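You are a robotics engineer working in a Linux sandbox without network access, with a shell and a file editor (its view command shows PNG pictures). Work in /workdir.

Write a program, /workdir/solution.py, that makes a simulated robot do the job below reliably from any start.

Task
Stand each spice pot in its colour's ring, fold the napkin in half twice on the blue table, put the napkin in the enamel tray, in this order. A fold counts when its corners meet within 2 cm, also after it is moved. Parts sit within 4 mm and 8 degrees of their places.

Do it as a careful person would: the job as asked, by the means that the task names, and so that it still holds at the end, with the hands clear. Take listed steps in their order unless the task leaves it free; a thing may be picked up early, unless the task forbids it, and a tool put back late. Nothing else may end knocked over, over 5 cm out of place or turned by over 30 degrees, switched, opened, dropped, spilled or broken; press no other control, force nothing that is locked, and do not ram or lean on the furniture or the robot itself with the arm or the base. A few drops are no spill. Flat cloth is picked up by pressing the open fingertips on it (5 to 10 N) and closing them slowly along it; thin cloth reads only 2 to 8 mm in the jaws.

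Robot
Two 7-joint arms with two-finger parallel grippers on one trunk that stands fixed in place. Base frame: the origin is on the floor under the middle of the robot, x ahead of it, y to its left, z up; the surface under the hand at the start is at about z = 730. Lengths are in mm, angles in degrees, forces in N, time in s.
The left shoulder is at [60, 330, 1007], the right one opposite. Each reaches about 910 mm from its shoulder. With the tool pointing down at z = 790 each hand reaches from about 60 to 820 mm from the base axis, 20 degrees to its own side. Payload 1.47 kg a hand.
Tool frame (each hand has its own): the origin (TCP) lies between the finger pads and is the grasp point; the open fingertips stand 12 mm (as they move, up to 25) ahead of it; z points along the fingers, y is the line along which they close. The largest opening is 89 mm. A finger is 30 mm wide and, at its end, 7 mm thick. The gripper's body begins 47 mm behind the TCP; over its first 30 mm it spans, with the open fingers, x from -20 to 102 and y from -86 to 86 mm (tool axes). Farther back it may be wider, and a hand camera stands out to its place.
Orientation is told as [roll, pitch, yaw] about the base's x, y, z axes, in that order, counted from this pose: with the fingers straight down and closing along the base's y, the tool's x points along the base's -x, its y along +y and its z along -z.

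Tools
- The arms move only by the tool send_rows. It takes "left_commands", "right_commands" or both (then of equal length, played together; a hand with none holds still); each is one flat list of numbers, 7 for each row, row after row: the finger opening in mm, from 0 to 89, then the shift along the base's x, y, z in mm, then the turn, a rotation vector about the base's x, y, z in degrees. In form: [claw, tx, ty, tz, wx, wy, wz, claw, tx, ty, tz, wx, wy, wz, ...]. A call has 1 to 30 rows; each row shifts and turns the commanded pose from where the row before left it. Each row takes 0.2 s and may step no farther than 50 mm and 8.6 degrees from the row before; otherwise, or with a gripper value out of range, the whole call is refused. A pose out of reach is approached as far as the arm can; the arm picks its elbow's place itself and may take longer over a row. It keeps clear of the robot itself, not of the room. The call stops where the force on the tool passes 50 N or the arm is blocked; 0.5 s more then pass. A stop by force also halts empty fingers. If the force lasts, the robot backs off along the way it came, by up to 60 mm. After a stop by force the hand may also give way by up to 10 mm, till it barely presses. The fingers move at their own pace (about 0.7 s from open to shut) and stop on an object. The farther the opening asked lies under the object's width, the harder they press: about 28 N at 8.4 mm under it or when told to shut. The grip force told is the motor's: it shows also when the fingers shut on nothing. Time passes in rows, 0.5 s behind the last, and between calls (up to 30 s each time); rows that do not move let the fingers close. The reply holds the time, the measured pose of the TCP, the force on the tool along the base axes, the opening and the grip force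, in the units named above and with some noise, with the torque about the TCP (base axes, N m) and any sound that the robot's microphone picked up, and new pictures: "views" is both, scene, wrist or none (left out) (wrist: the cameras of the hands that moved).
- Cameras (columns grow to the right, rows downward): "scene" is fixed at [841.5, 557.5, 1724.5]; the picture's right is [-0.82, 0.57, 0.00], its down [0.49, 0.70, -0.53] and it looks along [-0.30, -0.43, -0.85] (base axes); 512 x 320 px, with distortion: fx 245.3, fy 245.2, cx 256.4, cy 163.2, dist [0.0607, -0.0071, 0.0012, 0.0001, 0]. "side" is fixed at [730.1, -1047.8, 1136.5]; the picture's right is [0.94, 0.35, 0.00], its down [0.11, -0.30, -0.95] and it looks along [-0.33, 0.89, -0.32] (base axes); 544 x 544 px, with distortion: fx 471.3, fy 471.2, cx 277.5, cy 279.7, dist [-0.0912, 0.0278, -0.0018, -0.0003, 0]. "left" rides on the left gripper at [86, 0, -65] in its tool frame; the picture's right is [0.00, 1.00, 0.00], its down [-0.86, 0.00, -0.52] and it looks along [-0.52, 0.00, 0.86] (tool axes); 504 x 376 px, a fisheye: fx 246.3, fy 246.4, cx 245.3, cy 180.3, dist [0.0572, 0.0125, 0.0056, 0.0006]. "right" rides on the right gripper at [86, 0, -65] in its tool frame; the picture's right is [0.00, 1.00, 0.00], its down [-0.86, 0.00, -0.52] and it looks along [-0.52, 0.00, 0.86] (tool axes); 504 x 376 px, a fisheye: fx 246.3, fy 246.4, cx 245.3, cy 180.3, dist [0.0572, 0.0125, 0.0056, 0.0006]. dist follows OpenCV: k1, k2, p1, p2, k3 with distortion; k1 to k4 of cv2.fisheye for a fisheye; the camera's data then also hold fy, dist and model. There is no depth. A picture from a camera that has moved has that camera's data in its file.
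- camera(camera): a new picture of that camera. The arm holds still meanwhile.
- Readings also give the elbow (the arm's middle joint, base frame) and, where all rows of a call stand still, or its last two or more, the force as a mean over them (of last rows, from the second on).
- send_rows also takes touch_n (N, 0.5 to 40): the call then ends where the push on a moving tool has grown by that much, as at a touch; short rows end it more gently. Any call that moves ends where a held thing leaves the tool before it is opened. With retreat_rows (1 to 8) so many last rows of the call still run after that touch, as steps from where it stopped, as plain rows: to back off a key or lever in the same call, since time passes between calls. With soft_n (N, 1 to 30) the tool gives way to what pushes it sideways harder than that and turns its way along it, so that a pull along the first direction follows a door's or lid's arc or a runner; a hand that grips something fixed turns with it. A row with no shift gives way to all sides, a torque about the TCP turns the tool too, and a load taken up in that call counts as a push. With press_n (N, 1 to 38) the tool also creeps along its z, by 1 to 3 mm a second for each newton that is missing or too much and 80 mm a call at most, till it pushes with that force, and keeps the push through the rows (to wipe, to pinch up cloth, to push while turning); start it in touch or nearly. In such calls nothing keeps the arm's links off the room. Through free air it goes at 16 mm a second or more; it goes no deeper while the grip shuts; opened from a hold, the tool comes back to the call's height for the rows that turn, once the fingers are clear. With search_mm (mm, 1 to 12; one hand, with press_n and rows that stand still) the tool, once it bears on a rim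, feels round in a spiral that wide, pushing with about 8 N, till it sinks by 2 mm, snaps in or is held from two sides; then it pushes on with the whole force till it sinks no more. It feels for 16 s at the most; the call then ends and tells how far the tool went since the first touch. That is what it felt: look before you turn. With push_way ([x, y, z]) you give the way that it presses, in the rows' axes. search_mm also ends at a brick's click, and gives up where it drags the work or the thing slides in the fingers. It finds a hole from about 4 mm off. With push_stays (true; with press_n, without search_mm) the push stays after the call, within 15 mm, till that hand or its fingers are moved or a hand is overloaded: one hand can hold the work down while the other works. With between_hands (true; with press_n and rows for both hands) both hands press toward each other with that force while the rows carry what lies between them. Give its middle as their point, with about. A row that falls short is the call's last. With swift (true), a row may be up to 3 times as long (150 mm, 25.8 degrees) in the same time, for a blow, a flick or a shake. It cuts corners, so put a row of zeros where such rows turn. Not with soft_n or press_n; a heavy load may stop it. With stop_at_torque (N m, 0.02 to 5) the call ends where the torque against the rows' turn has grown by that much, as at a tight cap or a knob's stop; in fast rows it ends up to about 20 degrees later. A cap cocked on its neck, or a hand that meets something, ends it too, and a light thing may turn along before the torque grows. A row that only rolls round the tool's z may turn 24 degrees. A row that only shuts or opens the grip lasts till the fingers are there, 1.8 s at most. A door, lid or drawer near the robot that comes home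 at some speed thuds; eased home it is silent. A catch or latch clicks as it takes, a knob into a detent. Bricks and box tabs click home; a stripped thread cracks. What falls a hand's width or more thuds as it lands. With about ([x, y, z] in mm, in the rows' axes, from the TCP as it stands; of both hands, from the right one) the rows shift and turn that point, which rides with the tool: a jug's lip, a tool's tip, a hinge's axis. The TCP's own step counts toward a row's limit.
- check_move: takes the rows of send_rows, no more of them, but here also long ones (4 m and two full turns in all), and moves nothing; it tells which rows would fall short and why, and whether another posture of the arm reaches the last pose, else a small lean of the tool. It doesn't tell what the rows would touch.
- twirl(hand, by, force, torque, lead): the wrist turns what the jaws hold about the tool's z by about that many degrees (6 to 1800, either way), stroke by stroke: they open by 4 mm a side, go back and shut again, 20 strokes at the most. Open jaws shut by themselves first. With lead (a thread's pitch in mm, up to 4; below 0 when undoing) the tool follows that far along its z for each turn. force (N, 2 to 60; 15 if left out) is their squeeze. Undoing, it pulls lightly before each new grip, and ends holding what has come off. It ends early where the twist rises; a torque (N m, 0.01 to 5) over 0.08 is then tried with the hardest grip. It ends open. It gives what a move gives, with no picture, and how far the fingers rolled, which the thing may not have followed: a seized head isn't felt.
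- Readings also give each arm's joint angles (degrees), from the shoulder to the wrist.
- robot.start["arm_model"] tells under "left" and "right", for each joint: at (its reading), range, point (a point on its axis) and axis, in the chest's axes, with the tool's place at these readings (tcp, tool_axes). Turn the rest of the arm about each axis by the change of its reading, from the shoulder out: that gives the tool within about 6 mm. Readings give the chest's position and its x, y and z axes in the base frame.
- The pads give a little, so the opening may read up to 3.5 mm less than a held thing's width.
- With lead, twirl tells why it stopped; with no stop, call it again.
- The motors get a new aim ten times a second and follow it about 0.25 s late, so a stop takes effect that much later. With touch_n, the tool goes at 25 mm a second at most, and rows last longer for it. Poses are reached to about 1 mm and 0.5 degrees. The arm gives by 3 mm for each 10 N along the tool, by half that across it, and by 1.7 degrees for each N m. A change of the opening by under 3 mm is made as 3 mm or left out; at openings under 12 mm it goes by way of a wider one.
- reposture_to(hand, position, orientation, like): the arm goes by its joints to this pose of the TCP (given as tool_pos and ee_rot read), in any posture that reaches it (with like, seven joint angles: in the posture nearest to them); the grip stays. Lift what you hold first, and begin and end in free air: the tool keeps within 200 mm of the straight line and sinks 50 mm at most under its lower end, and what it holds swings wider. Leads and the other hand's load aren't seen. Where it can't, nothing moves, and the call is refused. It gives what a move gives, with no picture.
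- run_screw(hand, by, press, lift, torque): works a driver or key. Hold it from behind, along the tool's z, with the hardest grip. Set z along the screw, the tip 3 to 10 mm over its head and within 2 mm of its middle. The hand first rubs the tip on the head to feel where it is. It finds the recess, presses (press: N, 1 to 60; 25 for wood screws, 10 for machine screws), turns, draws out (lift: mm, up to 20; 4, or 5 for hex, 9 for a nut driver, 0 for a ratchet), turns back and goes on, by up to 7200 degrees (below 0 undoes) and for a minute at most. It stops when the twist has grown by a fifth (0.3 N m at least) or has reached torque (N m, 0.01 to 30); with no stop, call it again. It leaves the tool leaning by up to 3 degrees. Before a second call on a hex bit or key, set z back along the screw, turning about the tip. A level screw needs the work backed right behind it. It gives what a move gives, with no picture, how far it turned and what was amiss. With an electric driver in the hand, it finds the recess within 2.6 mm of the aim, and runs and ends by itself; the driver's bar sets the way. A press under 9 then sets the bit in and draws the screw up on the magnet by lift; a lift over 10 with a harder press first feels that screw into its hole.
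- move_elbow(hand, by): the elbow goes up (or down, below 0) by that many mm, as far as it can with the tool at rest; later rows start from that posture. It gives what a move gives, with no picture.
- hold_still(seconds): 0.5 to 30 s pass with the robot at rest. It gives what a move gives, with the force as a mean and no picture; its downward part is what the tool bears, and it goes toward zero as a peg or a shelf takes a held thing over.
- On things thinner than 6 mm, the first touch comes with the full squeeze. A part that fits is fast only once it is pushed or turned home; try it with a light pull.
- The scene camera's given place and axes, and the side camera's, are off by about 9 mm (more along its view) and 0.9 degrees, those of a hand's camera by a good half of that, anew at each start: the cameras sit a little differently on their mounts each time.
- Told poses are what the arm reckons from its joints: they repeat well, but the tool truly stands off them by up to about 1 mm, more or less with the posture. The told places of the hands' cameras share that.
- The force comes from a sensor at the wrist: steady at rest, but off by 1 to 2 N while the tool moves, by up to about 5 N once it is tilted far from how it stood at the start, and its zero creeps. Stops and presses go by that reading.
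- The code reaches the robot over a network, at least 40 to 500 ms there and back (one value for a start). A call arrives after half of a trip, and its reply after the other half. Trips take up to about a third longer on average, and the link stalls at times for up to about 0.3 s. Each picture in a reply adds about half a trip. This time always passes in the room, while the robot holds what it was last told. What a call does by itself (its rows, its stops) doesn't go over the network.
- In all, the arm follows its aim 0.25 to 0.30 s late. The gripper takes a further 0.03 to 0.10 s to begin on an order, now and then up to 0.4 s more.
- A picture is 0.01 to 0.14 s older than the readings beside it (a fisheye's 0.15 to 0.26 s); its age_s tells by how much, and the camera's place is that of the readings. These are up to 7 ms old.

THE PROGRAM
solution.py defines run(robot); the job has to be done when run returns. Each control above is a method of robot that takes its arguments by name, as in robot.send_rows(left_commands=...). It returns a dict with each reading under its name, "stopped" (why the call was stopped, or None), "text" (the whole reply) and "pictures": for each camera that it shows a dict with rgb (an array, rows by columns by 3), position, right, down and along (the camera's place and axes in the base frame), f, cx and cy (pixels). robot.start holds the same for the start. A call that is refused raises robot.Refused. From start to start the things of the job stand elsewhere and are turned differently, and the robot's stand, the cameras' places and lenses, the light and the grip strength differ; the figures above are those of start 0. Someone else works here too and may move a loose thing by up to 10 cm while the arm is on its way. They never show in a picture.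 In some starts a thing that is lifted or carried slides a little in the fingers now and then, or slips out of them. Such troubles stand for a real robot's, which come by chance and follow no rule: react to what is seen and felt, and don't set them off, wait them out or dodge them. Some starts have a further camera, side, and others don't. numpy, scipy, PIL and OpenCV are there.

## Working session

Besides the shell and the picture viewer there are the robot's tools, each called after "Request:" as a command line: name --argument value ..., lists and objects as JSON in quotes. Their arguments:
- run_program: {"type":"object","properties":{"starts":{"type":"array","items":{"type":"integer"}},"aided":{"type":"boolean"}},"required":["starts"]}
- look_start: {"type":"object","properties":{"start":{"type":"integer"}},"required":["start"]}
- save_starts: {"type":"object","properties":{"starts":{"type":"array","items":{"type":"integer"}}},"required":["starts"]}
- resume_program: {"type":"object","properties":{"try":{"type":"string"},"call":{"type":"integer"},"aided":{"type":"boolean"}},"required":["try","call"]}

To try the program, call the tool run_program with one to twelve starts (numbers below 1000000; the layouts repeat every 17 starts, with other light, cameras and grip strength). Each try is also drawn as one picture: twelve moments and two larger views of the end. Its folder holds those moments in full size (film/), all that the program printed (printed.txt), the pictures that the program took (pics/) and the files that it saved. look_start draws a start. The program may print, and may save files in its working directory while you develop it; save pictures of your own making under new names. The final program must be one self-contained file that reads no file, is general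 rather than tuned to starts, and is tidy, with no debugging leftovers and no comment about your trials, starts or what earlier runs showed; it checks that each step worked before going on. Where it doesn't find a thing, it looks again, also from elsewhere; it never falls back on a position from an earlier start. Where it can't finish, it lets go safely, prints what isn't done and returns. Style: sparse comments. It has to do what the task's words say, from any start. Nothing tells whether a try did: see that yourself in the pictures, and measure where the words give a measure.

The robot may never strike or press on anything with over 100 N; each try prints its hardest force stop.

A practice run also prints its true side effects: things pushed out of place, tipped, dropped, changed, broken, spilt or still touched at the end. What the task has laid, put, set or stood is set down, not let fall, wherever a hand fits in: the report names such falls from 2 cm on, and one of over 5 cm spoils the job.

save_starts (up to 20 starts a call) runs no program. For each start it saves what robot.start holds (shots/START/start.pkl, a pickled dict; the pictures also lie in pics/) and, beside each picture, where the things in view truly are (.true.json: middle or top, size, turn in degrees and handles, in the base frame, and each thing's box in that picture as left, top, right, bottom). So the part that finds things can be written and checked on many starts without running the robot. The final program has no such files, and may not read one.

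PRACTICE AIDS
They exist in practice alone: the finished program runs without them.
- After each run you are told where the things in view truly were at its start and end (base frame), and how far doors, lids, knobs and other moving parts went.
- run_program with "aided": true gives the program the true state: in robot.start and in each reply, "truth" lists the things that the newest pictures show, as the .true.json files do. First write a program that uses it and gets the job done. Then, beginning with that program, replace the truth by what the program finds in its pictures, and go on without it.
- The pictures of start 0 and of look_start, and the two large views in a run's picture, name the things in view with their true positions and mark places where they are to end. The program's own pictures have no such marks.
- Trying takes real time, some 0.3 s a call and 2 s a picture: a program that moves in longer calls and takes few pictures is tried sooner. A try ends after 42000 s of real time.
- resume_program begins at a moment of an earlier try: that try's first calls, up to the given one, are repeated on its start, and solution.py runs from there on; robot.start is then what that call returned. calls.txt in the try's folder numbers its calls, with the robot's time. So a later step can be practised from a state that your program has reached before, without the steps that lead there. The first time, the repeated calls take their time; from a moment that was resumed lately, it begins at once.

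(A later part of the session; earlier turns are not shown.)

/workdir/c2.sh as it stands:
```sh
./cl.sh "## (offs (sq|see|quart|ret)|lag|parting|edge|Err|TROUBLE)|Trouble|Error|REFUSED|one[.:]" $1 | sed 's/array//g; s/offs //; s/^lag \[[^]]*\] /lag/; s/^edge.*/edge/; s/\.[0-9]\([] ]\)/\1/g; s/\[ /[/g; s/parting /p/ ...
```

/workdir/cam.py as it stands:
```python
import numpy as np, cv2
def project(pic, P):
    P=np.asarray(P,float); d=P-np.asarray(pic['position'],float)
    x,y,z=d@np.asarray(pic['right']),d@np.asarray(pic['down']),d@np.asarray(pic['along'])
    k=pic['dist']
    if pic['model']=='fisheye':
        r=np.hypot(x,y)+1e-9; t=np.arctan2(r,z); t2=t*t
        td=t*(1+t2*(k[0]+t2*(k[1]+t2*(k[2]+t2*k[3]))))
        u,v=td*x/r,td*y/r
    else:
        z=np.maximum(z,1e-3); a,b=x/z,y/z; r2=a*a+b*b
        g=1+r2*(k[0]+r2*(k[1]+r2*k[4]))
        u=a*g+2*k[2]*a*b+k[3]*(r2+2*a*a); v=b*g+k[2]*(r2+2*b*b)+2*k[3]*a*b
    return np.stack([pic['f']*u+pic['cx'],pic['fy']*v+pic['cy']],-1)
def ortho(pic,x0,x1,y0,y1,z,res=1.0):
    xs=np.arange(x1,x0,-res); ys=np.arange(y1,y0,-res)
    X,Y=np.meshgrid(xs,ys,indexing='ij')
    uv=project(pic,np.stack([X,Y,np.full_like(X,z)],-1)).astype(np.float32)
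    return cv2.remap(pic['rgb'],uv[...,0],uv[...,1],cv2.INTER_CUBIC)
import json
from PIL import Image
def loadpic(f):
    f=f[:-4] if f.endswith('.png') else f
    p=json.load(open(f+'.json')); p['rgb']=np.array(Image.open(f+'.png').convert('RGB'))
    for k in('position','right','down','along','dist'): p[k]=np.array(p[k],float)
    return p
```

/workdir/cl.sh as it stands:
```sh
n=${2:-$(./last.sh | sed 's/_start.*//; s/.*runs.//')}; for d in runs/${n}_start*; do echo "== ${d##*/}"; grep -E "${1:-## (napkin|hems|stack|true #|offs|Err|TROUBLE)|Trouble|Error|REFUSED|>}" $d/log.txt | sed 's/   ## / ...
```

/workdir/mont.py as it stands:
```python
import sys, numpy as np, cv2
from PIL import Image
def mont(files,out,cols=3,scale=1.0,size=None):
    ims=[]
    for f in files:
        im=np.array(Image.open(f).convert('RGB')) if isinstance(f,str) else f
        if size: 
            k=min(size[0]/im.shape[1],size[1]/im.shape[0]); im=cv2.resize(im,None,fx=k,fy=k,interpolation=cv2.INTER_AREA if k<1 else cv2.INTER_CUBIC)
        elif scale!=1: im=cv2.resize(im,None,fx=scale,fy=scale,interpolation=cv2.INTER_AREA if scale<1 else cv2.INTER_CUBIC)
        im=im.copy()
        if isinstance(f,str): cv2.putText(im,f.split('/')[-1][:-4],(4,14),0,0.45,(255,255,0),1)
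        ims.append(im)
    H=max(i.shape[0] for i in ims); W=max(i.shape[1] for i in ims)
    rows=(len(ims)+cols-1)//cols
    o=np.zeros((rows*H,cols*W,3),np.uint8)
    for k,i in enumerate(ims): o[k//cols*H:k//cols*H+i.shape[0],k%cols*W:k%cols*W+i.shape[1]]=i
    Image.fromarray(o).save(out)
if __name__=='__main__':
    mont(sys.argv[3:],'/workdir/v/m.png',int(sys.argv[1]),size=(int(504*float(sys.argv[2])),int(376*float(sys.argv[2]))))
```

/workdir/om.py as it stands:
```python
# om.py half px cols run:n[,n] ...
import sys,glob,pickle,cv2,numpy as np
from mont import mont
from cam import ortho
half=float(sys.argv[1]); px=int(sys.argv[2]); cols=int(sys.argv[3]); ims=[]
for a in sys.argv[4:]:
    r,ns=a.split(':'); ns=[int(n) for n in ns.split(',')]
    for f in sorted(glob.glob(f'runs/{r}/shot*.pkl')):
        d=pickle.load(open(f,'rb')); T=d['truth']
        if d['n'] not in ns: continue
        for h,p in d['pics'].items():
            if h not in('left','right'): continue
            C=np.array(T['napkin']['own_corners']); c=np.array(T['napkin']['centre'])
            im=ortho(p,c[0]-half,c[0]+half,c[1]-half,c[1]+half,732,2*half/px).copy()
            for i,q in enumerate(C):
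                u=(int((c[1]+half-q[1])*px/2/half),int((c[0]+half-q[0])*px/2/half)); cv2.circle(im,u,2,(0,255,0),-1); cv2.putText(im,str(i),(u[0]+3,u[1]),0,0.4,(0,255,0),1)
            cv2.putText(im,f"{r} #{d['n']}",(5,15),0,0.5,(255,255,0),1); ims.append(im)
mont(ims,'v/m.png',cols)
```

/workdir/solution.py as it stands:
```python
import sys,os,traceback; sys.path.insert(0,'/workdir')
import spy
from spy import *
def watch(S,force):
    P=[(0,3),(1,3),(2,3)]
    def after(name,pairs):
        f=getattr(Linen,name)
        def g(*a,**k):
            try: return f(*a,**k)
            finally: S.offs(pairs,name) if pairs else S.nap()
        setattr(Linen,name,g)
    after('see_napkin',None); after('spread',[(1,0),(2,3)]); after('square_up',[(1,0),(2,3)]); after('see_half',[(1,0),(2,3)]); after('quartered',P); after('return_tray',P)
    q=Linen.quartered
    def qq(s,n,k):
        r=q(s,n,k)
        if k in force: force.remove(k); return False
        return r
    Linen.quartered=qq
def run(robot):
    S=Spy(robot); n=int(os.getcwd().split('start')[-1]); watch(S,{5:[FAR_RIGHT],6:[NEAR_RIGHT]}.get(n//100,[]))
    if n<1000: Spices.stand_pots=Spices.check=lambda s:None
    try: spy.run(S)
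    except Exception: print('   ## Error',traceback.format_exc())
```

```bash
cd /workdir && ./c2.sh 140; echo; grep -m1 -B4 "stops so far" runs/140*/log.txt | cut -c1-260
```

```text
== 140_start1020; edge; square_up #269 [[335,-6,0],[327,3,0]] max 472; p[-0 9] 0; p[1 0] 0; see_half #290 [[1,-12,0],[-2,-1,1]] max 341; lag[15 39] [5 -0. ] -9; lag[11 36] [1 -4] -12; 310 reposture_to REFUSED it found no way there; nothing moved; p[1 2] 0; quartered #316 [[6,-2,1],[-5,-3,1],[-1,-4,0]] max 11; p[5 0] 0; quartered #346 [[2,-3,3],[-2,6,1],[-4,3,0]] max 10; return_tray #358 [[1,2,4],[-6,-4,1],[-4,-6,0]] max 10; Done.; 
== 140_start1021; Trouble: the red pot is not in the fingers; Trouble: a pot was lost on its way; Trouble: a pinch caught no cloth; edge; square_up #437 [[331,-10,0],[332,-8,3]] max 481; p[1 15] 0; p[0 -1] 0; see_half #458 [[6,-17,0],[3,-10,3]] max 350; Trouble: the fingers caught only the upper layer; p[19. 13] 23; p[-0 -1] 0; see_half #478 [[6,-44,1],[2,-10,3]] max 350; Trouble: the first fold's corners do not meet; edge; edge; edge; edge; Trouble: a pinch caught no cloth; edge; edge; edge; edge; edge; edge; edge; edge; edge; Trouble: the napkin could not be spread out; edge; edge; edge; edge; edge; edge; edge; edge; edge; Trouble: the napkin could not be spread out; return_tray #975 [[41,133,4],[346,156,4],[331,-54,4]] max 380; Not done: the napkin is not folded in the tray: the napkin could not be spread out; 
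== 140_start1022; edge; square_up #289 [[338,-8,0],[319,-22,0]] max 479; p[1 10] 0; p[1 -0] 0; see_half #310 [[3,-13,1],[4,-4,2]] max 345; lag[12 38] [2 -3] -4; p[1 2] 0; quartered #333 [[11,-3,3],[7,-6,2],[5,-4,1]] max 12; p[8. 1] 0; quartered #363 [[6,-10,2],[-3,-3,3],[-3,-1,1]] max 13; return_tray #375 [[10,0,2],[1,-5,2],[-1,-5,1]] max 12; Done.; 
== 140_start1024; edge; square_up #288 [[334,-3,0],[334,1,1]] max 479; p[0 14] 0; p[-0 1] 0; see_half #309 [[5,-14,1],[4,-3,0]] max 344; lag[11 43] [1 -3] -3; 327 reposture_to REFUSED it found no way there; nothing moved; p[2. 11] 0; quartered #333 [[7,4,6],[3,1,2],[4,-4,0]] max 10; p[11 1. ] 0; quartered #363 [[7,-15,6],[1,-4,1],[-5,-2,1]] max 18; return_tray #375 [[14,5,9],[3,0,1],[2,-6,0]] max 19; Done.; 
== 140_start1025; Trouble: a pinch caught no cloth; Trouble: a pinch caught no cloth; Trouble: a pinch caught no cloth; edge; edge; square_up #378 [[337,-8,0],[336,-7,2]] max 485; p[2 15] 0; p[1 1. ] 0; see_half #399 [[4,-17,1],[6,-13,2]] max 352; lag[-1 61] [-11 11] 15; lag[7 48] [-2 -9] 6; lag[7 55] [-2 -8] 11; lag[9 60] [-0 -7] 12; p[12 -0] 1; quartered #428 [[-13,-18,2],[-4,-9,4],[1,-14,3]] max 22; p[2 5] 0; quartered #458 [[-17,2,5],[-14,3,3],[-14,-3,4]] max 18; return_tray #470 [[2,-16,5],[0,-15,4],[6,-12,4]] max 17; Done.; 
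== 140_start1026; edge; square_up #254 [[340,-3,0],[339,4,0]] max 486; p[1 17] 0; p[0 0] 0; see_half #275 [[5,-18,-1],[4,-7,0]] max 349; lag[18 49. ] [8 23] 6; lag[10 26] [0 2] -11; lag[12 37] [2 14. ] -6; p[1 7] 0; quartered #304 [[8,0,1],[11,2,1],[4,-7,1]] max 11; p[8 1] 0; quartered #334 [[3,-10,1],[1,-11,0],[-11,-1,1]] max 17; return_tray #346 [[9,-4,1],[9,-6,0],[-6,-9,0]] max 16; Done.; 
== 140_start1027; Trouble: the green pot is not in the fingers; edge; square_up #332 [[337,-3,0],[335,1,0]] max 479; p[1. 9] 0; p[1 1] 0; see_half #353 [[6,-12,-1],[1,-3,0]] max 344; lag[5 49] [-4 -1] -2; p[2 1] 0; quartered #376 [[12,1,2],[5,-4,1],[1,-4,1]] max 12; p[6 1] 0; quartered #406 [[7,-7,2],[0,0,2],[-3,1,0]] max 13; return_tray #418 [[6,5,2],[0,-1,1],[-2,-4,0]] max 12; Done.; 
== 140_start1028; 27 reposture_to REFUSED it found no way there; nothing moved; 29 reposture_to REFUSED it found no way there; nothing moved; Trouble: a pinch caught no cloth; edge; edge; edge; edge; square_up #377 [[329,-2,0],[337,-3,0]] max 475; p[1 11] 0; p[2. 2] 0; see_half #398 [[10,-17,2],[6,-8,1]] max 346; lag[8 41] [-1 0] -8; p[3 5] 0; quartered #421 [[17,-9,3],[22,-10,1],[5,-8,1]] max 24; p[13 0] 0; quartered #451 [[10,-20,4],[1,-16,1],[-7,-3,1]] max 24; return_tray #463 [[20,4,6],[15,-3,2],[1,-8,1]] max 23; Done.; 
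== 140_start1029; Trouble: the orange pot is not in the fingers; Trouble: the fingers did not get round the orange pot; Trouble: the fingers did not get round the orange pot; Trouble: the white pot could not be picked up; Trouble: the white pot could not be picked up; Trouble: the white pot could not be picked up; Trouble: the yellow pot does not stand there; Trouble: the fingers did not get round the orange pot; Trouble: the white pot could not be picked up; Trouble: the fingers did not get round the orange pot; Trouble: the white pot could not be picked up; Trouble: the fingers did not get round the orange pot; Trouble: the white pot could not be picked up; edge; square_up #749 [[337,-8,0],[332,-6,0]] max 482; p[1 15] 0; p[0 0] 0; see_half #770 [[5,-17,1],[2,-9,0]] max 351; lag[9 48] [-0 30] 19; lag[2 46] [-7 10] 5; lag[12 31] [2 8] -2; 794 reposture_to REFUSED it found no way there; nothing moved; p[4 10] 0; quartered #800 [[3,-5,4],[4,-10,1],[5,-9,0]] max 11; p[11 3] 0; quartered #830 [[-7,4,3],[-12,7,3],[-11,2,0]] max 14; return_tray #842 [[-6,-4,3],[-12,-8,3],[-7,-9,0]] max 15; Not done: pots not in their rings: orange,white; 
== 140_start1030; edge; square_up #282 [[333,-5,0],[335,-2,3]] max 480; p[2 15] 0; p[-0 0] 0; see_half #303 [[3,-17,1],[1,-9,2]] max 349; lag[8 47. ] [-1 8] 5; lag[11 41] [1 -7] -5; p[2 1] 0; quartered #328 [[8,-11,2],[-7,-13,2],[1,-10,1]] max 15; p[7 1] 0; quartered #358 [[-1,-6,1],[-12,9,1],[-8,0,0]] max 19; return_tray #370 [[3,-4,2],[-14,-7,1],[-5,-8,0]] max 17; Done.; 
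== 140_start1031; edge; square_up #264 [[332,-3,0],[333,0,0]] max 478; p[1 12] 0; p[-0 1] 0; see_half #285 [[5,-14,-1],[2,-3,0]] max 345; Trouble: the fingers caught only the upper layer; p[17 10] 18; p[0 1] 0; see_half #305 [[-1,-41,6],[2,-4,0]] max 345; Trouble: the first fold's corners do not meet; edge; edge; edge; edge; edge; edge; edge; edge; edge; Trouble: the napkin could not be spread out; edge; edge; edge; edge; edge; edge; edge; edge; edge; Trouble: the napkin could not be spread out; return_tray #719 [[311,-75,4],[228,-292,5],[-78,-319,0]] max 459; Not done: the napkin is not folded in the tray: the napkin could not be spread out; 
== 140_start2009; Trouble: a pot was lost on its way; Trouble: a pot was lost on its way; Trouble: the fingers did not get round the blue pot; Trouble: the fingers did not get round the blue pot; Trouble: the fingers did not get round the blue pot; Trouble: the fingers did not get round the blue pot; Trouble: the fingers did not get round the blue pot; Trouble: the blue pot was not found; Trouble: a pinch caught no cloth; edge; square_up #691 [[323,12,-14],[334,-2,0]] max 462; p[-0 17] 0; p[0 1] 0; see_half #712 [[10,-16,0],[-3,-11,0]] max 347; lag[4 56. ] [-5 14] 13; lag[10 43] [0 1] 1; p[15 18] 6; quartered #737 [[4,-3,11],[5,-7,1],[-2,-10,0]] max 14; Trouble: the second fold's corners do not meet; edge; edge; edge; edge; square_up #829 [[-325,13,4],[-331,5,0]] max 477; p[2. 11] 0; p[0 -0] 0; see_half #850 [[-11,16,-3],[-13,15,0]] max 352; lag[-8 50] [-18 4] 6; lag[6 52] [-3 -12] 2; lag[5. 61.] [-5. -0] 7; lag[8. 59] [-2. -1.] 6; quartered #879 [[-7,7,-3],[-15,24,-5],[-14,3,4]] max 29; Trouble: the second fold's corners do not meet; edge; edge; edge; edge; edge; square_up #1031 [[312,-62,2],[329,-43,0]] max 480; see_half #1052 [[14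,-43,7],[6,-24,0]] max 364; Trouble: the first fold's corners do not meet; edge; square_up #1114 [[320,-14,6],[330,-4,0]] max 482; p[-0 9] 0; p[0 0] 0; see_half #1135 [[-10,-27,12],[11,-12,0]] max 350; lag[6 52] [-3 -7] 0; 1153 reposture_to REFUSED it found no way there; nothing moved; p[3 3] 0; quartered #1159 [[18,-16,11],[1,-5,2],[10,-12,1]] max 26; p[11 -1] 0; quartered #1189 [[6,-15,11],[8,6,1],[-7,-3,1]] max 23; return_tray #1201 [[9,13,12],[-11,4,1],[5,-5,1]] max 25; Not done: pots not in their rings: blue; 
```

```bash
cd /workdir && for s in 1025 1028 1021; do grep -m1 -B6 "a pinch caught" runs/140_start$s/log.txt | cut -c1-230; done; echo; grep -A9 "in tray" runs/129_start747/log.txt | cut -c1-230;  grep -A9 "in tray" runs/140_start1020/log.txt | cut -c1-230
```

```text
212 send  2s t310  |l [274 479 865] y-89 F[0 0 0] gap42.0 g0 T[-40 -20  20] |r [274 298 864] y91 F[0 1 0] gap42.4 g0 T[-60  10  10]
213 send touch_n=10 15s t315  |l [273 479 763] y-89 F[0 0 0] gap42.0 g0 T[  0 -30   0] |r [273 297 763] y91 F[0 1 0] gap42.4 g0 T[-90 -20 -10]
214 send press_n=9 8s t317  |l [274 480 760] y-89 F[-2  0  8] gap42.8 g2 T[-100  210    0] |r [273 300 760] y91 F[-1  0  8] gap42.8 g1 T[-50 170  10]
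215 send press_n=9 91s t330  |l [274 480 760] y-89 F[ 0 -1 12] gap2.0 g10 T[-90  10   0] |r [274 301 760] y91 F[-1  1  9] gap0.0 g18 T[10 10 20]
216 send  15s t332  |l [272 479 764] y-89 F[0 0 0] gap2.0 g10 T[-20 -30 -10] |r [274 298 761] y90 F[0 1 2] gap0.0 g18 T[-50  10   0]
   ## offs spread #216 [[-205, 17, 0], [-192, 27, 0]] max 296
Trouble: a pinch caught no cloth
213 send  2s t348  |l [276 450 864] y-90 F[0 0 0] gap42.2 g0 T[ 20 -50 -10] |r [274 266 864] y90 F[0 0 0] gap42.5 g0 T[ 40 -70   0]
214 send touch_n=10 11s t353  |l [275 450 763] y-90 F[0 0 0] gap42.2 g0 T[ 70 -50   0] |r [274 266 764] y90 F[-1  0 -1] gap42.5 g0 T[  40 -100    0]
215 send press_n=9 12s t355  |l [276 451 759] y-90 F[-1  0  6] gap42.8 g1 T[ 30 120 -20] |r [274 270 759] y90 F[-2 -1  8] gap42.8 g2 T[-10 130   0]
216 send press_n=9 57s t364  |l [278 452 760] y-90 F[-2 -2 13] gap2.4 g6 T[  0  60 -10] |r [275 270 760] y90 F[-1  0  9] gap0.0 g19 T[-40 -30 -10]
217 send  14s t366  |l [276 451 764] y-90 F[0 0 0] gap2.4 g6 T[ 60 -30 -10] |r [274 267 760] y90 F[0 0 2] gap0.0 g20 T[ 20   0 -10]
   ## offs spread #217 [[-219, 10, 0], [-194, 12, -1]] max 299
Trouble: a pinch caught no cloth
339 send  3s t576  |l [277 478 864] y-90 F[ 0  0 -1] gap42.4 g0 T[ 70  20 -20] |r [275 295 865] y90 F[0 0 0] gap42.0 g0 T[30 50 10]
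340 send touch_n=10 10s t581  |l [277 478 764] y-90 F[0 0 0] gap42.4 g0 T[ 70 -20 -20] |r [274 293 763] y90 F[1 0 0] gap42.0 g0 T[-40  90  10]
341 send press_n=9 10s t583  |l [277 478 759] y-90 F[-1  0  6] gap42.8 g2 T[ 70 200 -30] |r [274 296 760] y90 F[-1 -1  8] gap42.8 g2 T[ 80 260  40]
342 send press_n=9 59s t592  |l [278 479 760] y-90 F[-2 -3 14] gap2.5 g4 T[-160  -20  -20] |r [274 296 760] y90 F[0 1 7] gap0.0 g18 T[80 40  0]
343 send  14s t594  |l [277 478 763] y-90 F[ 0  0 -1] gap2.5 g3 T[ 50 -10 -20] |r [274 294 761] y90 F[1 0 3] gap0.0 g17 T[20 70  0]
   ## offs spread #343 [[-219, 10, 0], [-188, 31, -1]] max 298
Trouble: a pinch caught no cloth

   ## in tray [[106.0, 112.0], [121.0, -113.0]] 0.4167733564013841
54 repo  5s t101  |l [279 475 895] y-90 F[0 0 0] gap87.5 g0 q[-34 -38   0 162   0  56  56] e252
55 repo  7s t105  |r [278 230 895] y90 F[0 0 0] gap88.8 g0 q[ 69  29   0  90   0  61 159] e-155
56 send  4s t107  |l [279 475 864] y-90 F[0 0 0] gap42.0 g0 T[-10  10 -10] |r [277 292 864] y90 F[0 0 0] gap42.5 g0 T[  0 -10  10]
57 send  5s t109  |l [278 475 764] y-90 F[0 0 0] gap42.0 g0 T[-10   0   0] |r [277 292 764] y90 F[0 0 0] gap42.5 g0 T[ 10 -70   0]
58 send press_n=9 15s t111  |l [279 476 759] y-90 F[-1  0  7] gap42.8 g1 T[-30 160 -10] |r [276 293 760] y90 F[-1  0  7] gap42.8 g2 T[-50 190   0]
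59 send press_n=9 89s t120  |l [280 477 760] y-90 F[ 1 -1  8] gap2.5 g6 T[  0  10 -10] |r [278 294 760] y90 F[1 1 8] gap1.5 g28 T[-90 -50  10]
60 send  32s t122  |l [278 476 764] y-90 F[0 0 0] gap2.5 g6 T[-20 -10 -10] |r [277 292 761] y90 F[0 2 2] gap1.5 g28 T[-10   0 -10]
61 send  18s t124  |l [279 475 840] y-90 F[0 0 0] gap2.5 g6 T[-20   0   0] |r [278 291 840] y90 F[0 1 0] gap1.5 g28 T[-60 -50   0]
62 send  28s t126  |l [ 309  360 1085] y-90 F[0 0 0] gap2.5 g6 T[ 30 -20 -20] |r [ 309  127 1085] y90 F[0 0 0] gap1.5 g28 T[ 40 -30  10]
   ## in tray [[107.0, 113.0], [122.0, -114.0]] 0.4284083044982699
210 repo  3s t308  |l [271 484 895] y-90 F[0 0 0] gap87.6 g0 q[-36 -39  -1 162   0  56  54] e248
211 repo  3s t310  |r [269 240 894] y90 F[0 0 0] gap87.6 g0 q[ 70  30   0  88   0  62 160] e-149
212 send  1s t311  |l [271 484 865] y-90 F[ 0 -1  0] gap42.0 g0 T[100  20  10] |r [270 301 864] y89 F[0 0 0] gap42.0 g0 T[ 0 60 20]
213 send touch_n=10 9s t316  |l [269 485 763] y-90 F[0 0 0] gap42.0 g0 T[20 30 30] |r [268 300 764] y90 F[1 0 0] gap42.0 g0 T[-40  90   0]
214 send press_n=9 7s t317  |l [271 485 759] y-90 F[-1  0  8] gap42.8 g1 T[ 60 240  10] |r [268 302 760] y90 F[0 0 8] gap42.4 g2 T[-90 260  20]
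215 send press_n=9 72s t326  |l [271 486 760] y-90 F[ 0 -1 10] gap2.4 g4 T[ 30 120  30] |r [268 303 760] y90 F[0 1 8] gap6.4 g4 T[20 70 10]
216 send  14s t328  |l [270 484 764] y-90 F[0 0 0] gap2.4 g4 T[60 60 20] |r [268 301 762] y90 F[1 0 3] gap2.0 g28 T[-60  80   0]
217 send  7s t329  |l [270 484 840] y-90 F[0 0 0] gap2.4 g3 T[40 50 10] |r [270 299 837] y90 F[0 0 0] gap2.0 g28 T[-30  40  10]
218 send  17s t332  |l [ 300  370 1085] y-90 F[0 0 0] gap2.4 g3 T[60 40 20] |r [ 300  137 1086] y90 F[0 0 0] gap2.0 g28 T[-20  70  10]
```

```bash
cd /workdir && a=$(grep "NAP" runs/140_start1031/log.txt | sed 's/.*#\([0-9]*\) .*/\1/' | awk '$1>=285' | head -12| tr '\n' ',' | sed 's/,$//'); b=$(grep "NAP" runs/140_start1021/log.txt | sed 's/.*#\([0-9]*\) .*/\1/' | awk '$1>=458' | head -12| tr '\n' ',' | sed 's/,$//'); python3 om.py 240 260 6 140_start1031:$a 140_start1021:$b
```

```text
(no output)
```

View /workdir/v/m.png

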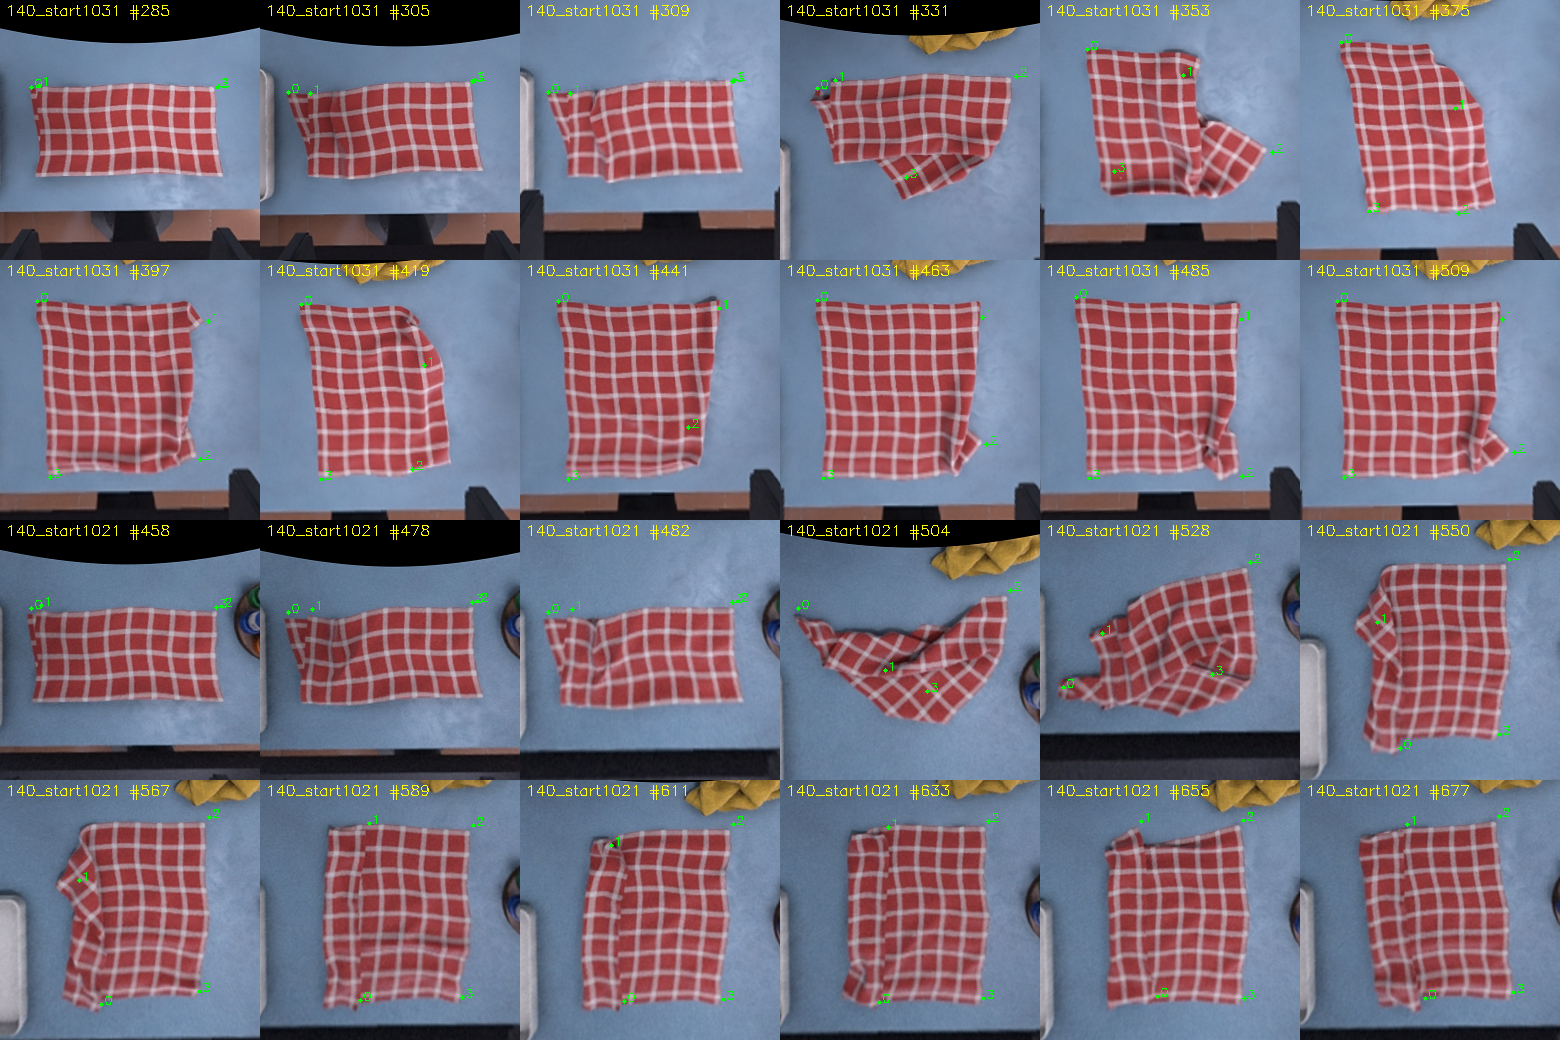

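```bash
cd /workdir && ls -t | head -40 && wc -l m[0-9]_*.py && cat build.py ed.py
```

```text
runs
solution.py
m6_cloth.py
retry_driver.py
m7_job.py
m1_motion.py
t40.py
q.txt
vs.txt
scoop_driver.py
q1.sh
drift.py
nudge_driver.py
__pycache__
spy.py
jaw.py
dress_driver.py
t34.py
unfold_driver.py
t30.py
t33.py
t32.py
fin.py
t31.py
un.py
ed.py
m4_spices.py
m2_sight.py
m3_pots.py
t29.py
t28.py
t27.py
up.py
sol_115.py
pl.sh
c2.sh
build.py
cloth_driver.py
m7_v5.bak
t26.py
  229 m1_motion.py
  147 m2_sight.py
  177 m3_pots.py
  331 m4_spices.py
  167 m5_linen.py
  210 m6_cloth.py
  335 m7_job.py
   25 m8_run.py
 1621 total
import glob,re
parts=[re.sub(r'^ *print\("   ## .*\n','',open(f).read(),flags=re.M).strip('\n') for f in sorted(glob.glob('m[0-9]_*.py'))]
open('solution.py','w').write('\n\n\n'.join(parts)+'\n')
import re
class F:
    def __init__(s,f): s.f=f; s.s=open(f).read()
    def __enter__(s): return s
    def __exit__(s,t,*a):
        if t is None: open(s.f,'w').write(s.s)
    def sub(s,a,b):
        assert s.s.count(a)==1,(s.s.count(a),a)
        s.s=s.s.replace(a,b)
    def block(s,name,new):
        ind=re.search(r'(?m)^( *)def '+name+r'\(',s.s)[1]
        m=re.search(r'(?m)^'+ind+r'def '+name+r'\(.*?(?=\n+ {0,'+str(len(ind))+r'}(def|class) |\n*\Z)',s.s,re.S)
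        if new: s.s=s.s[:m.start()]+new.rstrip('\n')+s.s[m.end():]
        else: s.s=s.s[:m.start()].rstrip('\n')+s.s[m.end():]
```

```bash
cd /workdir && cat m1_motion.py m2_sight.py
```

```text
from itertools import cycle, permutations

import numpy as np
import cv2
from scipy import ndimage as ndi
from scipy.optimize import least_squares, linear_sum_assignment
from scipy.spatial.transform import Rotation

HANDS = ("left", "right")
SIDE = {"left": 1, "right": -1}
DOWN = np.diag([-1.0, 1.0, -1.0])
UP = np.array([0.0, 0.0, 1.0])
STILL = [0] * 6
OPEN = 88
TABLE = 730
HIGH = TABLE + 160


class Trouble(Exception):
    pass


def norm(v):
    return float(np.linalg.norm(v))


def unit(v):
    return np.asarray(v, float) / (norm(v) + 1e-9)


def heading(v):
    return float(np.degrees(np.arctan2(v[1], v[0])))


def way(angle):
    return np.array([np.cos(np.radians(angle)), np.sin(np.radians(angle))])


def across(v):
    return np.array([-v[1], v[0]])


def wrap(angle, period=360):
    return (angle + period / 2) % period - period / 2


def at(xy, z):
    return np.array([xy[0], xy[1], z], float)


def turn(vector):
    return Rotation.from_rotvec(vector, degrees=True).as_matrix()


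def facing(angle, lean=0.0, toward=None):
    """Tool pointing down, its camera on the side `angle`, its fingertips leaning out `toward`."""
    toward = angle if toward is None else toward
    return turn(-lean * at(across(way(toward)), 0)) @ turn((angle + 180) * UP) @ DOWN


def reach_of_tips(opening):
    return float(np.interp(opening, [0, 20, 40, 60, 75, 89], [25, 26, 24.8, 21.7, 17.6, 12.5]))


def tips(xy, z, angle, opening=0, lean=0.0, toward=None):
    """Place, axes and opening of a hand whose fingertips stand at xy, z."""
    R = facing(angle, lean, toward)
    return at(xy, z) - R[:, 2] * reach_of_tips(opening), R, opening


def row(pose, goal):
    """The row that leads from one (place, axes, opening) to another."""
    return [goal[2], *(goal[0] - pose[0]), *Rotation.from_matrix(goal[1] @ pose[1].T).as_rotvec(degrees=True)]


def need(done, what):
    if not done:
        raise Trouble(what)


class Arm:
    def __init__(self, model, start):
        axes, chest = np.array(start["chest axes"], float), np.array(start["chest position"], float)
        self.zero, self.range = np.array(model["at"], float), np.array(model["range"], float)
        self.points = np.array(model["point"]) @ axes + chest
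        self.axes = np.array([unit(a) for a in np.array(model["axis"]) @ axes])
        self.tcp = np.array(model["tcp"]) @ axes + chest
        self.tool = (np.array(model["tool_axes"]) @ axes).T
        self.shoulder = self.points[1]

    def forward(self, q):
        R, t, points, axes = np.eye(3), np.zeros(3), [], []
        for point, axis, angle in zip(self.points, self.axes, q - self.zero):
            points.append(R @ point + t)
            axes.append(R @ axis)
            Q = cv2.Rodrigues(axes[-1] * np.radians(angle))[0]
            R, t = Q @ R, Q @ (t - points[-1]) + points[-1]
        return R @ self.tcp + t, R @ self.tool, np.array(points), np.array(axes)

    def posture(self, p, R, wrist=25, elbow=0):
        """Joint angles for this pose, or None: the last joint near `wrist`, the elbow `elbow` mm out to the left."""
        out = p - self.shoulder
        side = at(across(unit(out[:2])), 0)
        q = np.array([heading(out) * np.sign(self.axes[0, 2]), 10, 0, 100, 0, 70, 0.0])
        if elbow:
            q[:3] += [-60, 25, 60]
        _, now, _, axes = self.forward(q)
        q[6] = Rotation.from_matrix(R @ now.T).as_rotvec(degrees=True) @ axes[6]
        for _ in range(40):
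            x, now, points, axes = self.forward(q)
            if elbow:
                off, slope = elbow - (points[3] - self.shoulder) @ side, np.cross(axes[:3], points[3] - points[:3]) @ side
            else:
                off, slope = -200 * np.radians(q[2]), [0, 0, 200]
            error = np.r_[p - x, 200 * Rotation.from_matrix(R @ now.T).as_rotvec(), off]
            if norm(error) < 1:
                q[6] = wrap(q[6] - wrist) + wrist
                return q
            J = np.vstack([np.cross(axes, x - points).T, 200 * axes.T, np.r_[slope, 0, 0, 0, 0]])
            dq = np.degrees(J.T @ np.linalg.solve(J @ J.T + 200 * np.eye(7), error))
            q += dq * min(1, 20 / np.abs(dq).max())
            q[:6] = np.clip(q[:6], self.range[:6, 0] + 3, self.range[:6, 1] - 3)
            q[3] = max(q[3], 28)
        return None

    def reaches(self, p, R):
        q = self.posture(p, R, wrist=0)
        return q is not None and abs(q[6]) < 165


class Rig:
    def __init__(self, robot):
        self.robot, self.state = robot, robot.start
        self.arm = {h: Arm(robot.start["arm_model"][h], robot.start) for h in HANDS}
        self.claw = {h: OPEN if self.gap(h) > 80 else self.gap(h) * (self.gap(h) > 15) for h in HANDS}

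    def place(self, hand):
        return np.array(self.state[hand + "_tool_pos"], float)

    def axes(self, hand):
        return Rotation.from_euler("xyz", self.state[hand + "_ee_rot"], degrees=True).as_matrix() @ DOWN

    def gap(self, hand):
        return self.state[hand + "_finger_gap"]

    def force(self, hand):
        return np.array(self.state[hand + "_contact_force"], float)

    def joints(self, hand):
        return np.array(self.state[hand + "_joint angles"], float)

    def rows(self, rows, **options):
        """Plays rows; tells whether they all ran."""
        for hand, table in rows.items():
            table = np.array(table, float).reshape(-1, 7)
            self.claw[hand] = table[-1, 0]
            options[hand + "_commands"] = table.ravel().tolist()
        self.state = self.robot.send_rows(**options)
        return not self.state["stopped"] and "out of reach" not in self.state["text"]

    def move(self, paths, step=45, **options):
        """Each hand runs through its list of (place, axes, opening); what is left out stays."""
        now = {h: (self.place(h), self.axes(h), self.claw[h]) for h in paths}
        rows = {h: [] for h in paths}
        for goals in zip(*paths.values()):
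            legs = {}
            for hand, goal in zip(paths, goals):
                goal = [a if b is None else b for a, b in zip(now[hand], [*goal, None, None])]
                spin = Rotation.from_matrix(goal[1] @ now[hand][1].T).as_rotvec(degrees=True)
                legs[hand] = np.r_[np.asarray(goal[0], float) - now[hand][0], spin]
                now[hand] = goal
            n = int(np.ceil(max(max(norm(d[:3]) / step, norm(d[3:]) / 8, 1) for d in legs.values())))
            for hand, leg in legs.items():
                rows[hand] += [[now[hand][2], *(leg / n)]] * n
        count = len(next(iter(rows.values())))
        return all(self.rows({h: r[k:k + 30] for h, r in rows.items()}, **options) for k in range(0, count, 30))

    def go(self, hand, place=None, axes=None, opening=None, **options):
        return self.move({hand: [(place, axes, opening)]}, **options)

    def grip(self, hands, opening, **options):
        return self.rows({h: [[opening, 0, 0, 0, 0, 0, 0]] * 2 for h in hands}, **options)

    def swing(self, hand, place, axes, **manner):
        """Through free air to a pose, with the elbow up and the wrist unwound."""
        place = np.asarray(place, float)
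        q = self.arm[hand].posture(place, axes, **manner)
        if q is None:
            return False
        q[6] = np.clip(q[6], -172, 172)
        rot = Rotation.from_matrix(axes @ DOWN).as_euler("xyz", degrees=True)
        try:
            self.state = self.robot.reposture_to(
                hand=hand, position=place.tolist(), orientation=rot.tolist(), like=q.tolist())
        except self.robot.Refused:
            return False
        return not self.state["stopped"] and norm(self.place(hand) - place) < 8

    def fly(self, hand, place, axes):
        """Up, over and down to a pose."""
        for z in (HIGH, HIGH + 130):
            self.rise([hand], z)
            if self.swing(hand, at(place, max(place[2], HIGH)), axes):
                return place[2] >= HIGH or self.go(hand, place)
        return False

    def flies(self, hand, place, axes):
        return all(self.arm[hand].reaches(at(place, z), axes) for z in {max(place[2], HIGH), place[2]})

    def bearing(self, hand, xy):
        return heading(xy[:2] - self.arm[hand].shoulder[:2])

    def reaching(self, hand, xy, z, angle, opening=0):
        """Like tips, but leaning where the upright tool would be too far from the shoulder or too near."""
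        out = xy - self.arm[hand].shoulder[:2]
        upright = np.clip(norm(out), 190, np.interp(z, [735, 875, 1035, 1100], [705, 690, 640, 605]))
        return tips(xy, z, angle, opening, np.clip((norm(out) - upright) / 3.3, -20, 40), heading(out))

    def rise(self, hands, z=880):
        low = [h for h in hands if self.place(h)[2] < z - 5]
        return not low or self.move({h: [(at(self.place(h), z),)] for h in low})

    def rest(self, hand):
        """Out of the other hand's way."""
        goal = np.array([330, SIDE[hand] * 400, 1000.0])
        if norm(self.place(hand) - goal) > 30:
            self.rise([hand])
            if not self.swing(hand, goal, facing(SIDE[hand] * 90)):
                self.go(hand, goal)
# Tints are log(red / green), log(blue / green) and half the log of the brightness, all against the blue table's.
COLOURS = {"purple": (0.6, 0.55, 0), "black": (0.16, -0.02, -0.35), "blue": (-0.2, 0.42, -0.1),
           "green": (-0.48, -0.5, -0.15), "red": (1.05, -0.09, -0.15), "orange": (0.71, -0.66, -0.05),
           "white": (0.18, -0.1, 0.25), "yellow": (0.36, -1.0, 0)}
GROUNDS = {"table": (0, 0, 0), "shade": (0, 0, -0.17), "teal": (-0.45, -0.12, -0.1), "wood": (0.45, -0.22, -0.35)}
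NAMES = [*COLOURS, *GROUNDS]
CAMERA = np.array([86.0, 0, -65])


def circle(count):
    return way(np.arange(count) * 360 / count).T


def nearest_tint(tints, weights=1):
    """For each tint, the index into NAMES of the colour or ground that it is most like."""
    return np.argmin([(((tints - np.float32(t)) * weights) ** 2).sum(-1) for t in (*COLOURS.values(), *GROUNDS.values())], 0)


def sample(image, pixels):
    """The image at these (column, row) places."""
    flat = np.float32(pixels).reshape(-1, 2)
    grid = np.resize(flat, (len(flat) // 1000 + 1, 1000, 2))
    values = cv2.remap(image, grid, None, cv2.INTER_LINEAR, borderMode=cv2.BORDER_REPLICATE)
    return values.reshape(-1, *image.shape[2:])[:len(flat)].reshape(pixels.shape[:-1] + image.shape[2:])


class View:
    """A hand camera's picture. `mount` corrects the camera's told place and axes."""

    def __init__(self, picture, mount, gap):
        self.picture, self.image = picture, picture["rgb"].astype(np.float32)
        self.focal, self.centre = np.array([picture["f"], picture["fy"]]), np.array([picture["cx"], picture["cy"]])
        self.angles = np.linspace(0, np.pi, 1000)
        self.radii = self.angles * np.polyval([*picture["dist"][::-1], 1], self.angles ** 2)
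        self.told = np.array([picture[k] for k in ("right", "down", "along")], float).T
        self.names = None
        self.aim(np.zeros(6))
        self.clear = self.unhidden(gap)
        self.aim(mount)
        light = np.log(cv2.GaussianBlur(self.image, (0, 0), 0.8) + 8)
        tint = np.dstack([light[..., 0] - light[..., 1], light[..., 2] - light[..., 1], light.mean(-1) / 2])
        blue = (self.clear > 0) & (abs(tint[..., 0] + 0.22) < 0.16) & (abs(tint[..., 1] - 0.18) < 0.12)
        self.tint = tint - np.median(tint[blue | ~blue.any()], 0)

    def aim(self, mount):
        self.place, self.axes = self.picture["position"] + self.told @ mount[:3], self.told @ turn(mount[3:])

    def unhidden(self, gap):
        """1 where the picture shows neither the open gripper nor the lens's rim."""
        rows, columns = np.indices(self.image.shape[:2])
        clear = np.uint8((np.hypot(columns - self.centre[0], rows - self.centre[1]) < 1.17 * self.focal[0]) & (rows < 325))
        tool = self.told @ np.array([[0, 1, 0], [-0.857, 0, -0.515], [-0.515, 0, 0.857]])
        for side in (-1, 1) * (gap > 16):
            outline = [(gap / 2 - 4, reach_of_tips(gap) + 4), (gap / 2 + 13, reach_of_tips(gap) + 4), (gap / 2 - 8, -47),
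                       (gap / 2 + 32, -25), (95, -47)]
            corners = [[x, side * y, z] for x in (-20, 20) for y, z in outline] - CAMERA
            cv2.fillConvexPoly(clear, cv2.convexHull(np.int32(self.pixels(self.place + corners @ tool.T))), 0)
        clear[[0, -1]] = clear[:, [0, -1]] = 0
        return clear.astype(np.float32)

    def pixels(self, points):
        local = (points - self.place) @ self.axes
        aside = np.hypot(local[..., 0], local[..., 1]) + 1e-9
        radius = np.interp(np.arctan2(aside, local[..., 2]), self.angles, self.radii)
        return local[..., :2] * (radius / aside)[..., None] * self.focal + self.centre

    def ground(self, pixels, z):
        """Where these pixels' rays meet the height z."""
        flat = (pixels - self.centre) / self.focal
        radius = np.hypot(flat[..., 0], flat[..., 1])[..., None] + 1e-9
        angle = np.interp(radius, self.radii, self.angles)
        rays = np.concatenate([flat * np.sin(angle) / radius, np.cos(angle)], -1) @ self.axes.T
        return self.place[:2] + rays[..., :2] * (z - self.place[2]) / np.minimum(rays[..., 2:], -0.05)

    def read(self, image, places, z):
        """What an image of this view shows at these places of the height z."""
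        return sample(image, self.pixels(np.concatenate([places, np.full_like(places[..., :1], z, float)], -1)))

    def sees(self, places, z):
        return self.read(self.clear, places, z) > 0.99

    def paint(self, colour):
        """1 where the picture is nearer to this colour than to any other."""
        if self.names is None:
            self.names = nearest_tint(self.tint)
        return (self.names == NAMES.index(colour)) * self.clear

    def snap(self, points, normals, reach=2.5):
        """The shift that lays these outline points on the picture's edges."""
        steps, shift = np.arange(-reach, reach + 0.1, 0.25), np.zeros(2)
        smooth = cv2.GaussianBlur(self.image, (0, 0), 0.7)
        for _ in range(2):
            lines = points[:, None] + shift + normals[:, None] * steps[:, None]
            slope = np.linalg.norm(sample(smooth, lines + 0.7 * normals[:, None]) - sample(smooth, lines - 0.7 * normals[:, None]), axis=-1)
            peak = np.maximum(slope - 0.6 * slope.max(1, keepdims=True), 1e-6)
            offset, weight = peak @ steps / peak.sum(1), np.minimum(slope.max(1) / 15, 1) * sample(self.clear, points)
            shift += least_squares(lambda s: np.r_[weight * (normals @ s - offset), 0.1 * s], [0, 0], loss="cauchy", f_scale=0.5).x
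        return shift


def grid(reach, step):
    line = np.arange(-(reach // step), reach // step + 1) * step
    return np.stack(np.meshgrid(line, line, indexing="ij"), -1)


def spot_filter(radius, width, step):
    """Averages over a ring; over a disc if `radius` is 0."""
    kernel = np.float32(abs(np.linalg.norm(grid(radius + width + step, step), axis=-1) - radius) <= width)
    return kernel / kernel.sum()


class Eyes:
    """The hands' cameras, and a map of where they have seen the bare table."""

    def __init__(self, rig):
        self.rig, self.mount = rig, {h: np.zeros(6) for h in HANDS}
        self.places = grid(900, 5)[70:-70] + [650, -50]
        self.bare, self.seen = np.zeros((2, *self.places.shape[:2]), bool)

    def view(self, hand):
        return View(self.rig.robot.camera(camera=hand)["pictures"][hand], self.mount[hand], self.rig.gap(hand))

    def look(self, hand, target, distance, twist=0, slant=19, tilt=0):
        """A view of `target`, which lies `slant` degrees off the fingers' line; None if the hand cannot get there."""
        rig, out = self.rig, self.rig.bearing(hand, target)
        offset = CAMERA + distance * np.array([-np.sin(np.radians(slant)), 0, np.cos(np.radians(slant))])
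        for lean in (0, 10, -10, 20, 30, -20, 40, 50, 60):
            axes = facing(out + twist, lean, out) @ turn([0, tilt, 0])
            place = target - axes @ offset
            if place[2] > TABLE + 125 and rig.flies(hand, place, axes):
                return self.view(hand) if rig.fly(hand, place, axes) else None
        return None

    def chart(self, view):
        tint = view.read(view.tint, self.places, TABLE)
        near = np.linalg.norm(self.places - view.place[:2], axis=-1) < 1.4 * (view.place[2] - TABLE)
        seen = near & view.sees(self.places, TABLE)
        self.seen |= seen
        self.bare |= seen & (np.hypot(tint[..., 0], tint[..., 1]) < 0.1) & (abs(tint[..., 2]) < 0.25)

    def room(self, places, small=0):
        """How far these places are from anything but bare table and things under `small` across."""
        blocked = ~self.bare
        if small:
            blocked = cv2.morphologyEx(np.uint8(blocked), cv2.MORPH_OPEN, np.uint8(spot_filter(0, small / 2, 5) > 0)) > 0
        room = np.float32(5 * ndi.distance_transform_edt(~blocked))
        return sample(room, ((places - self.places[0, 0]) / 5)[..., ::-1])
```

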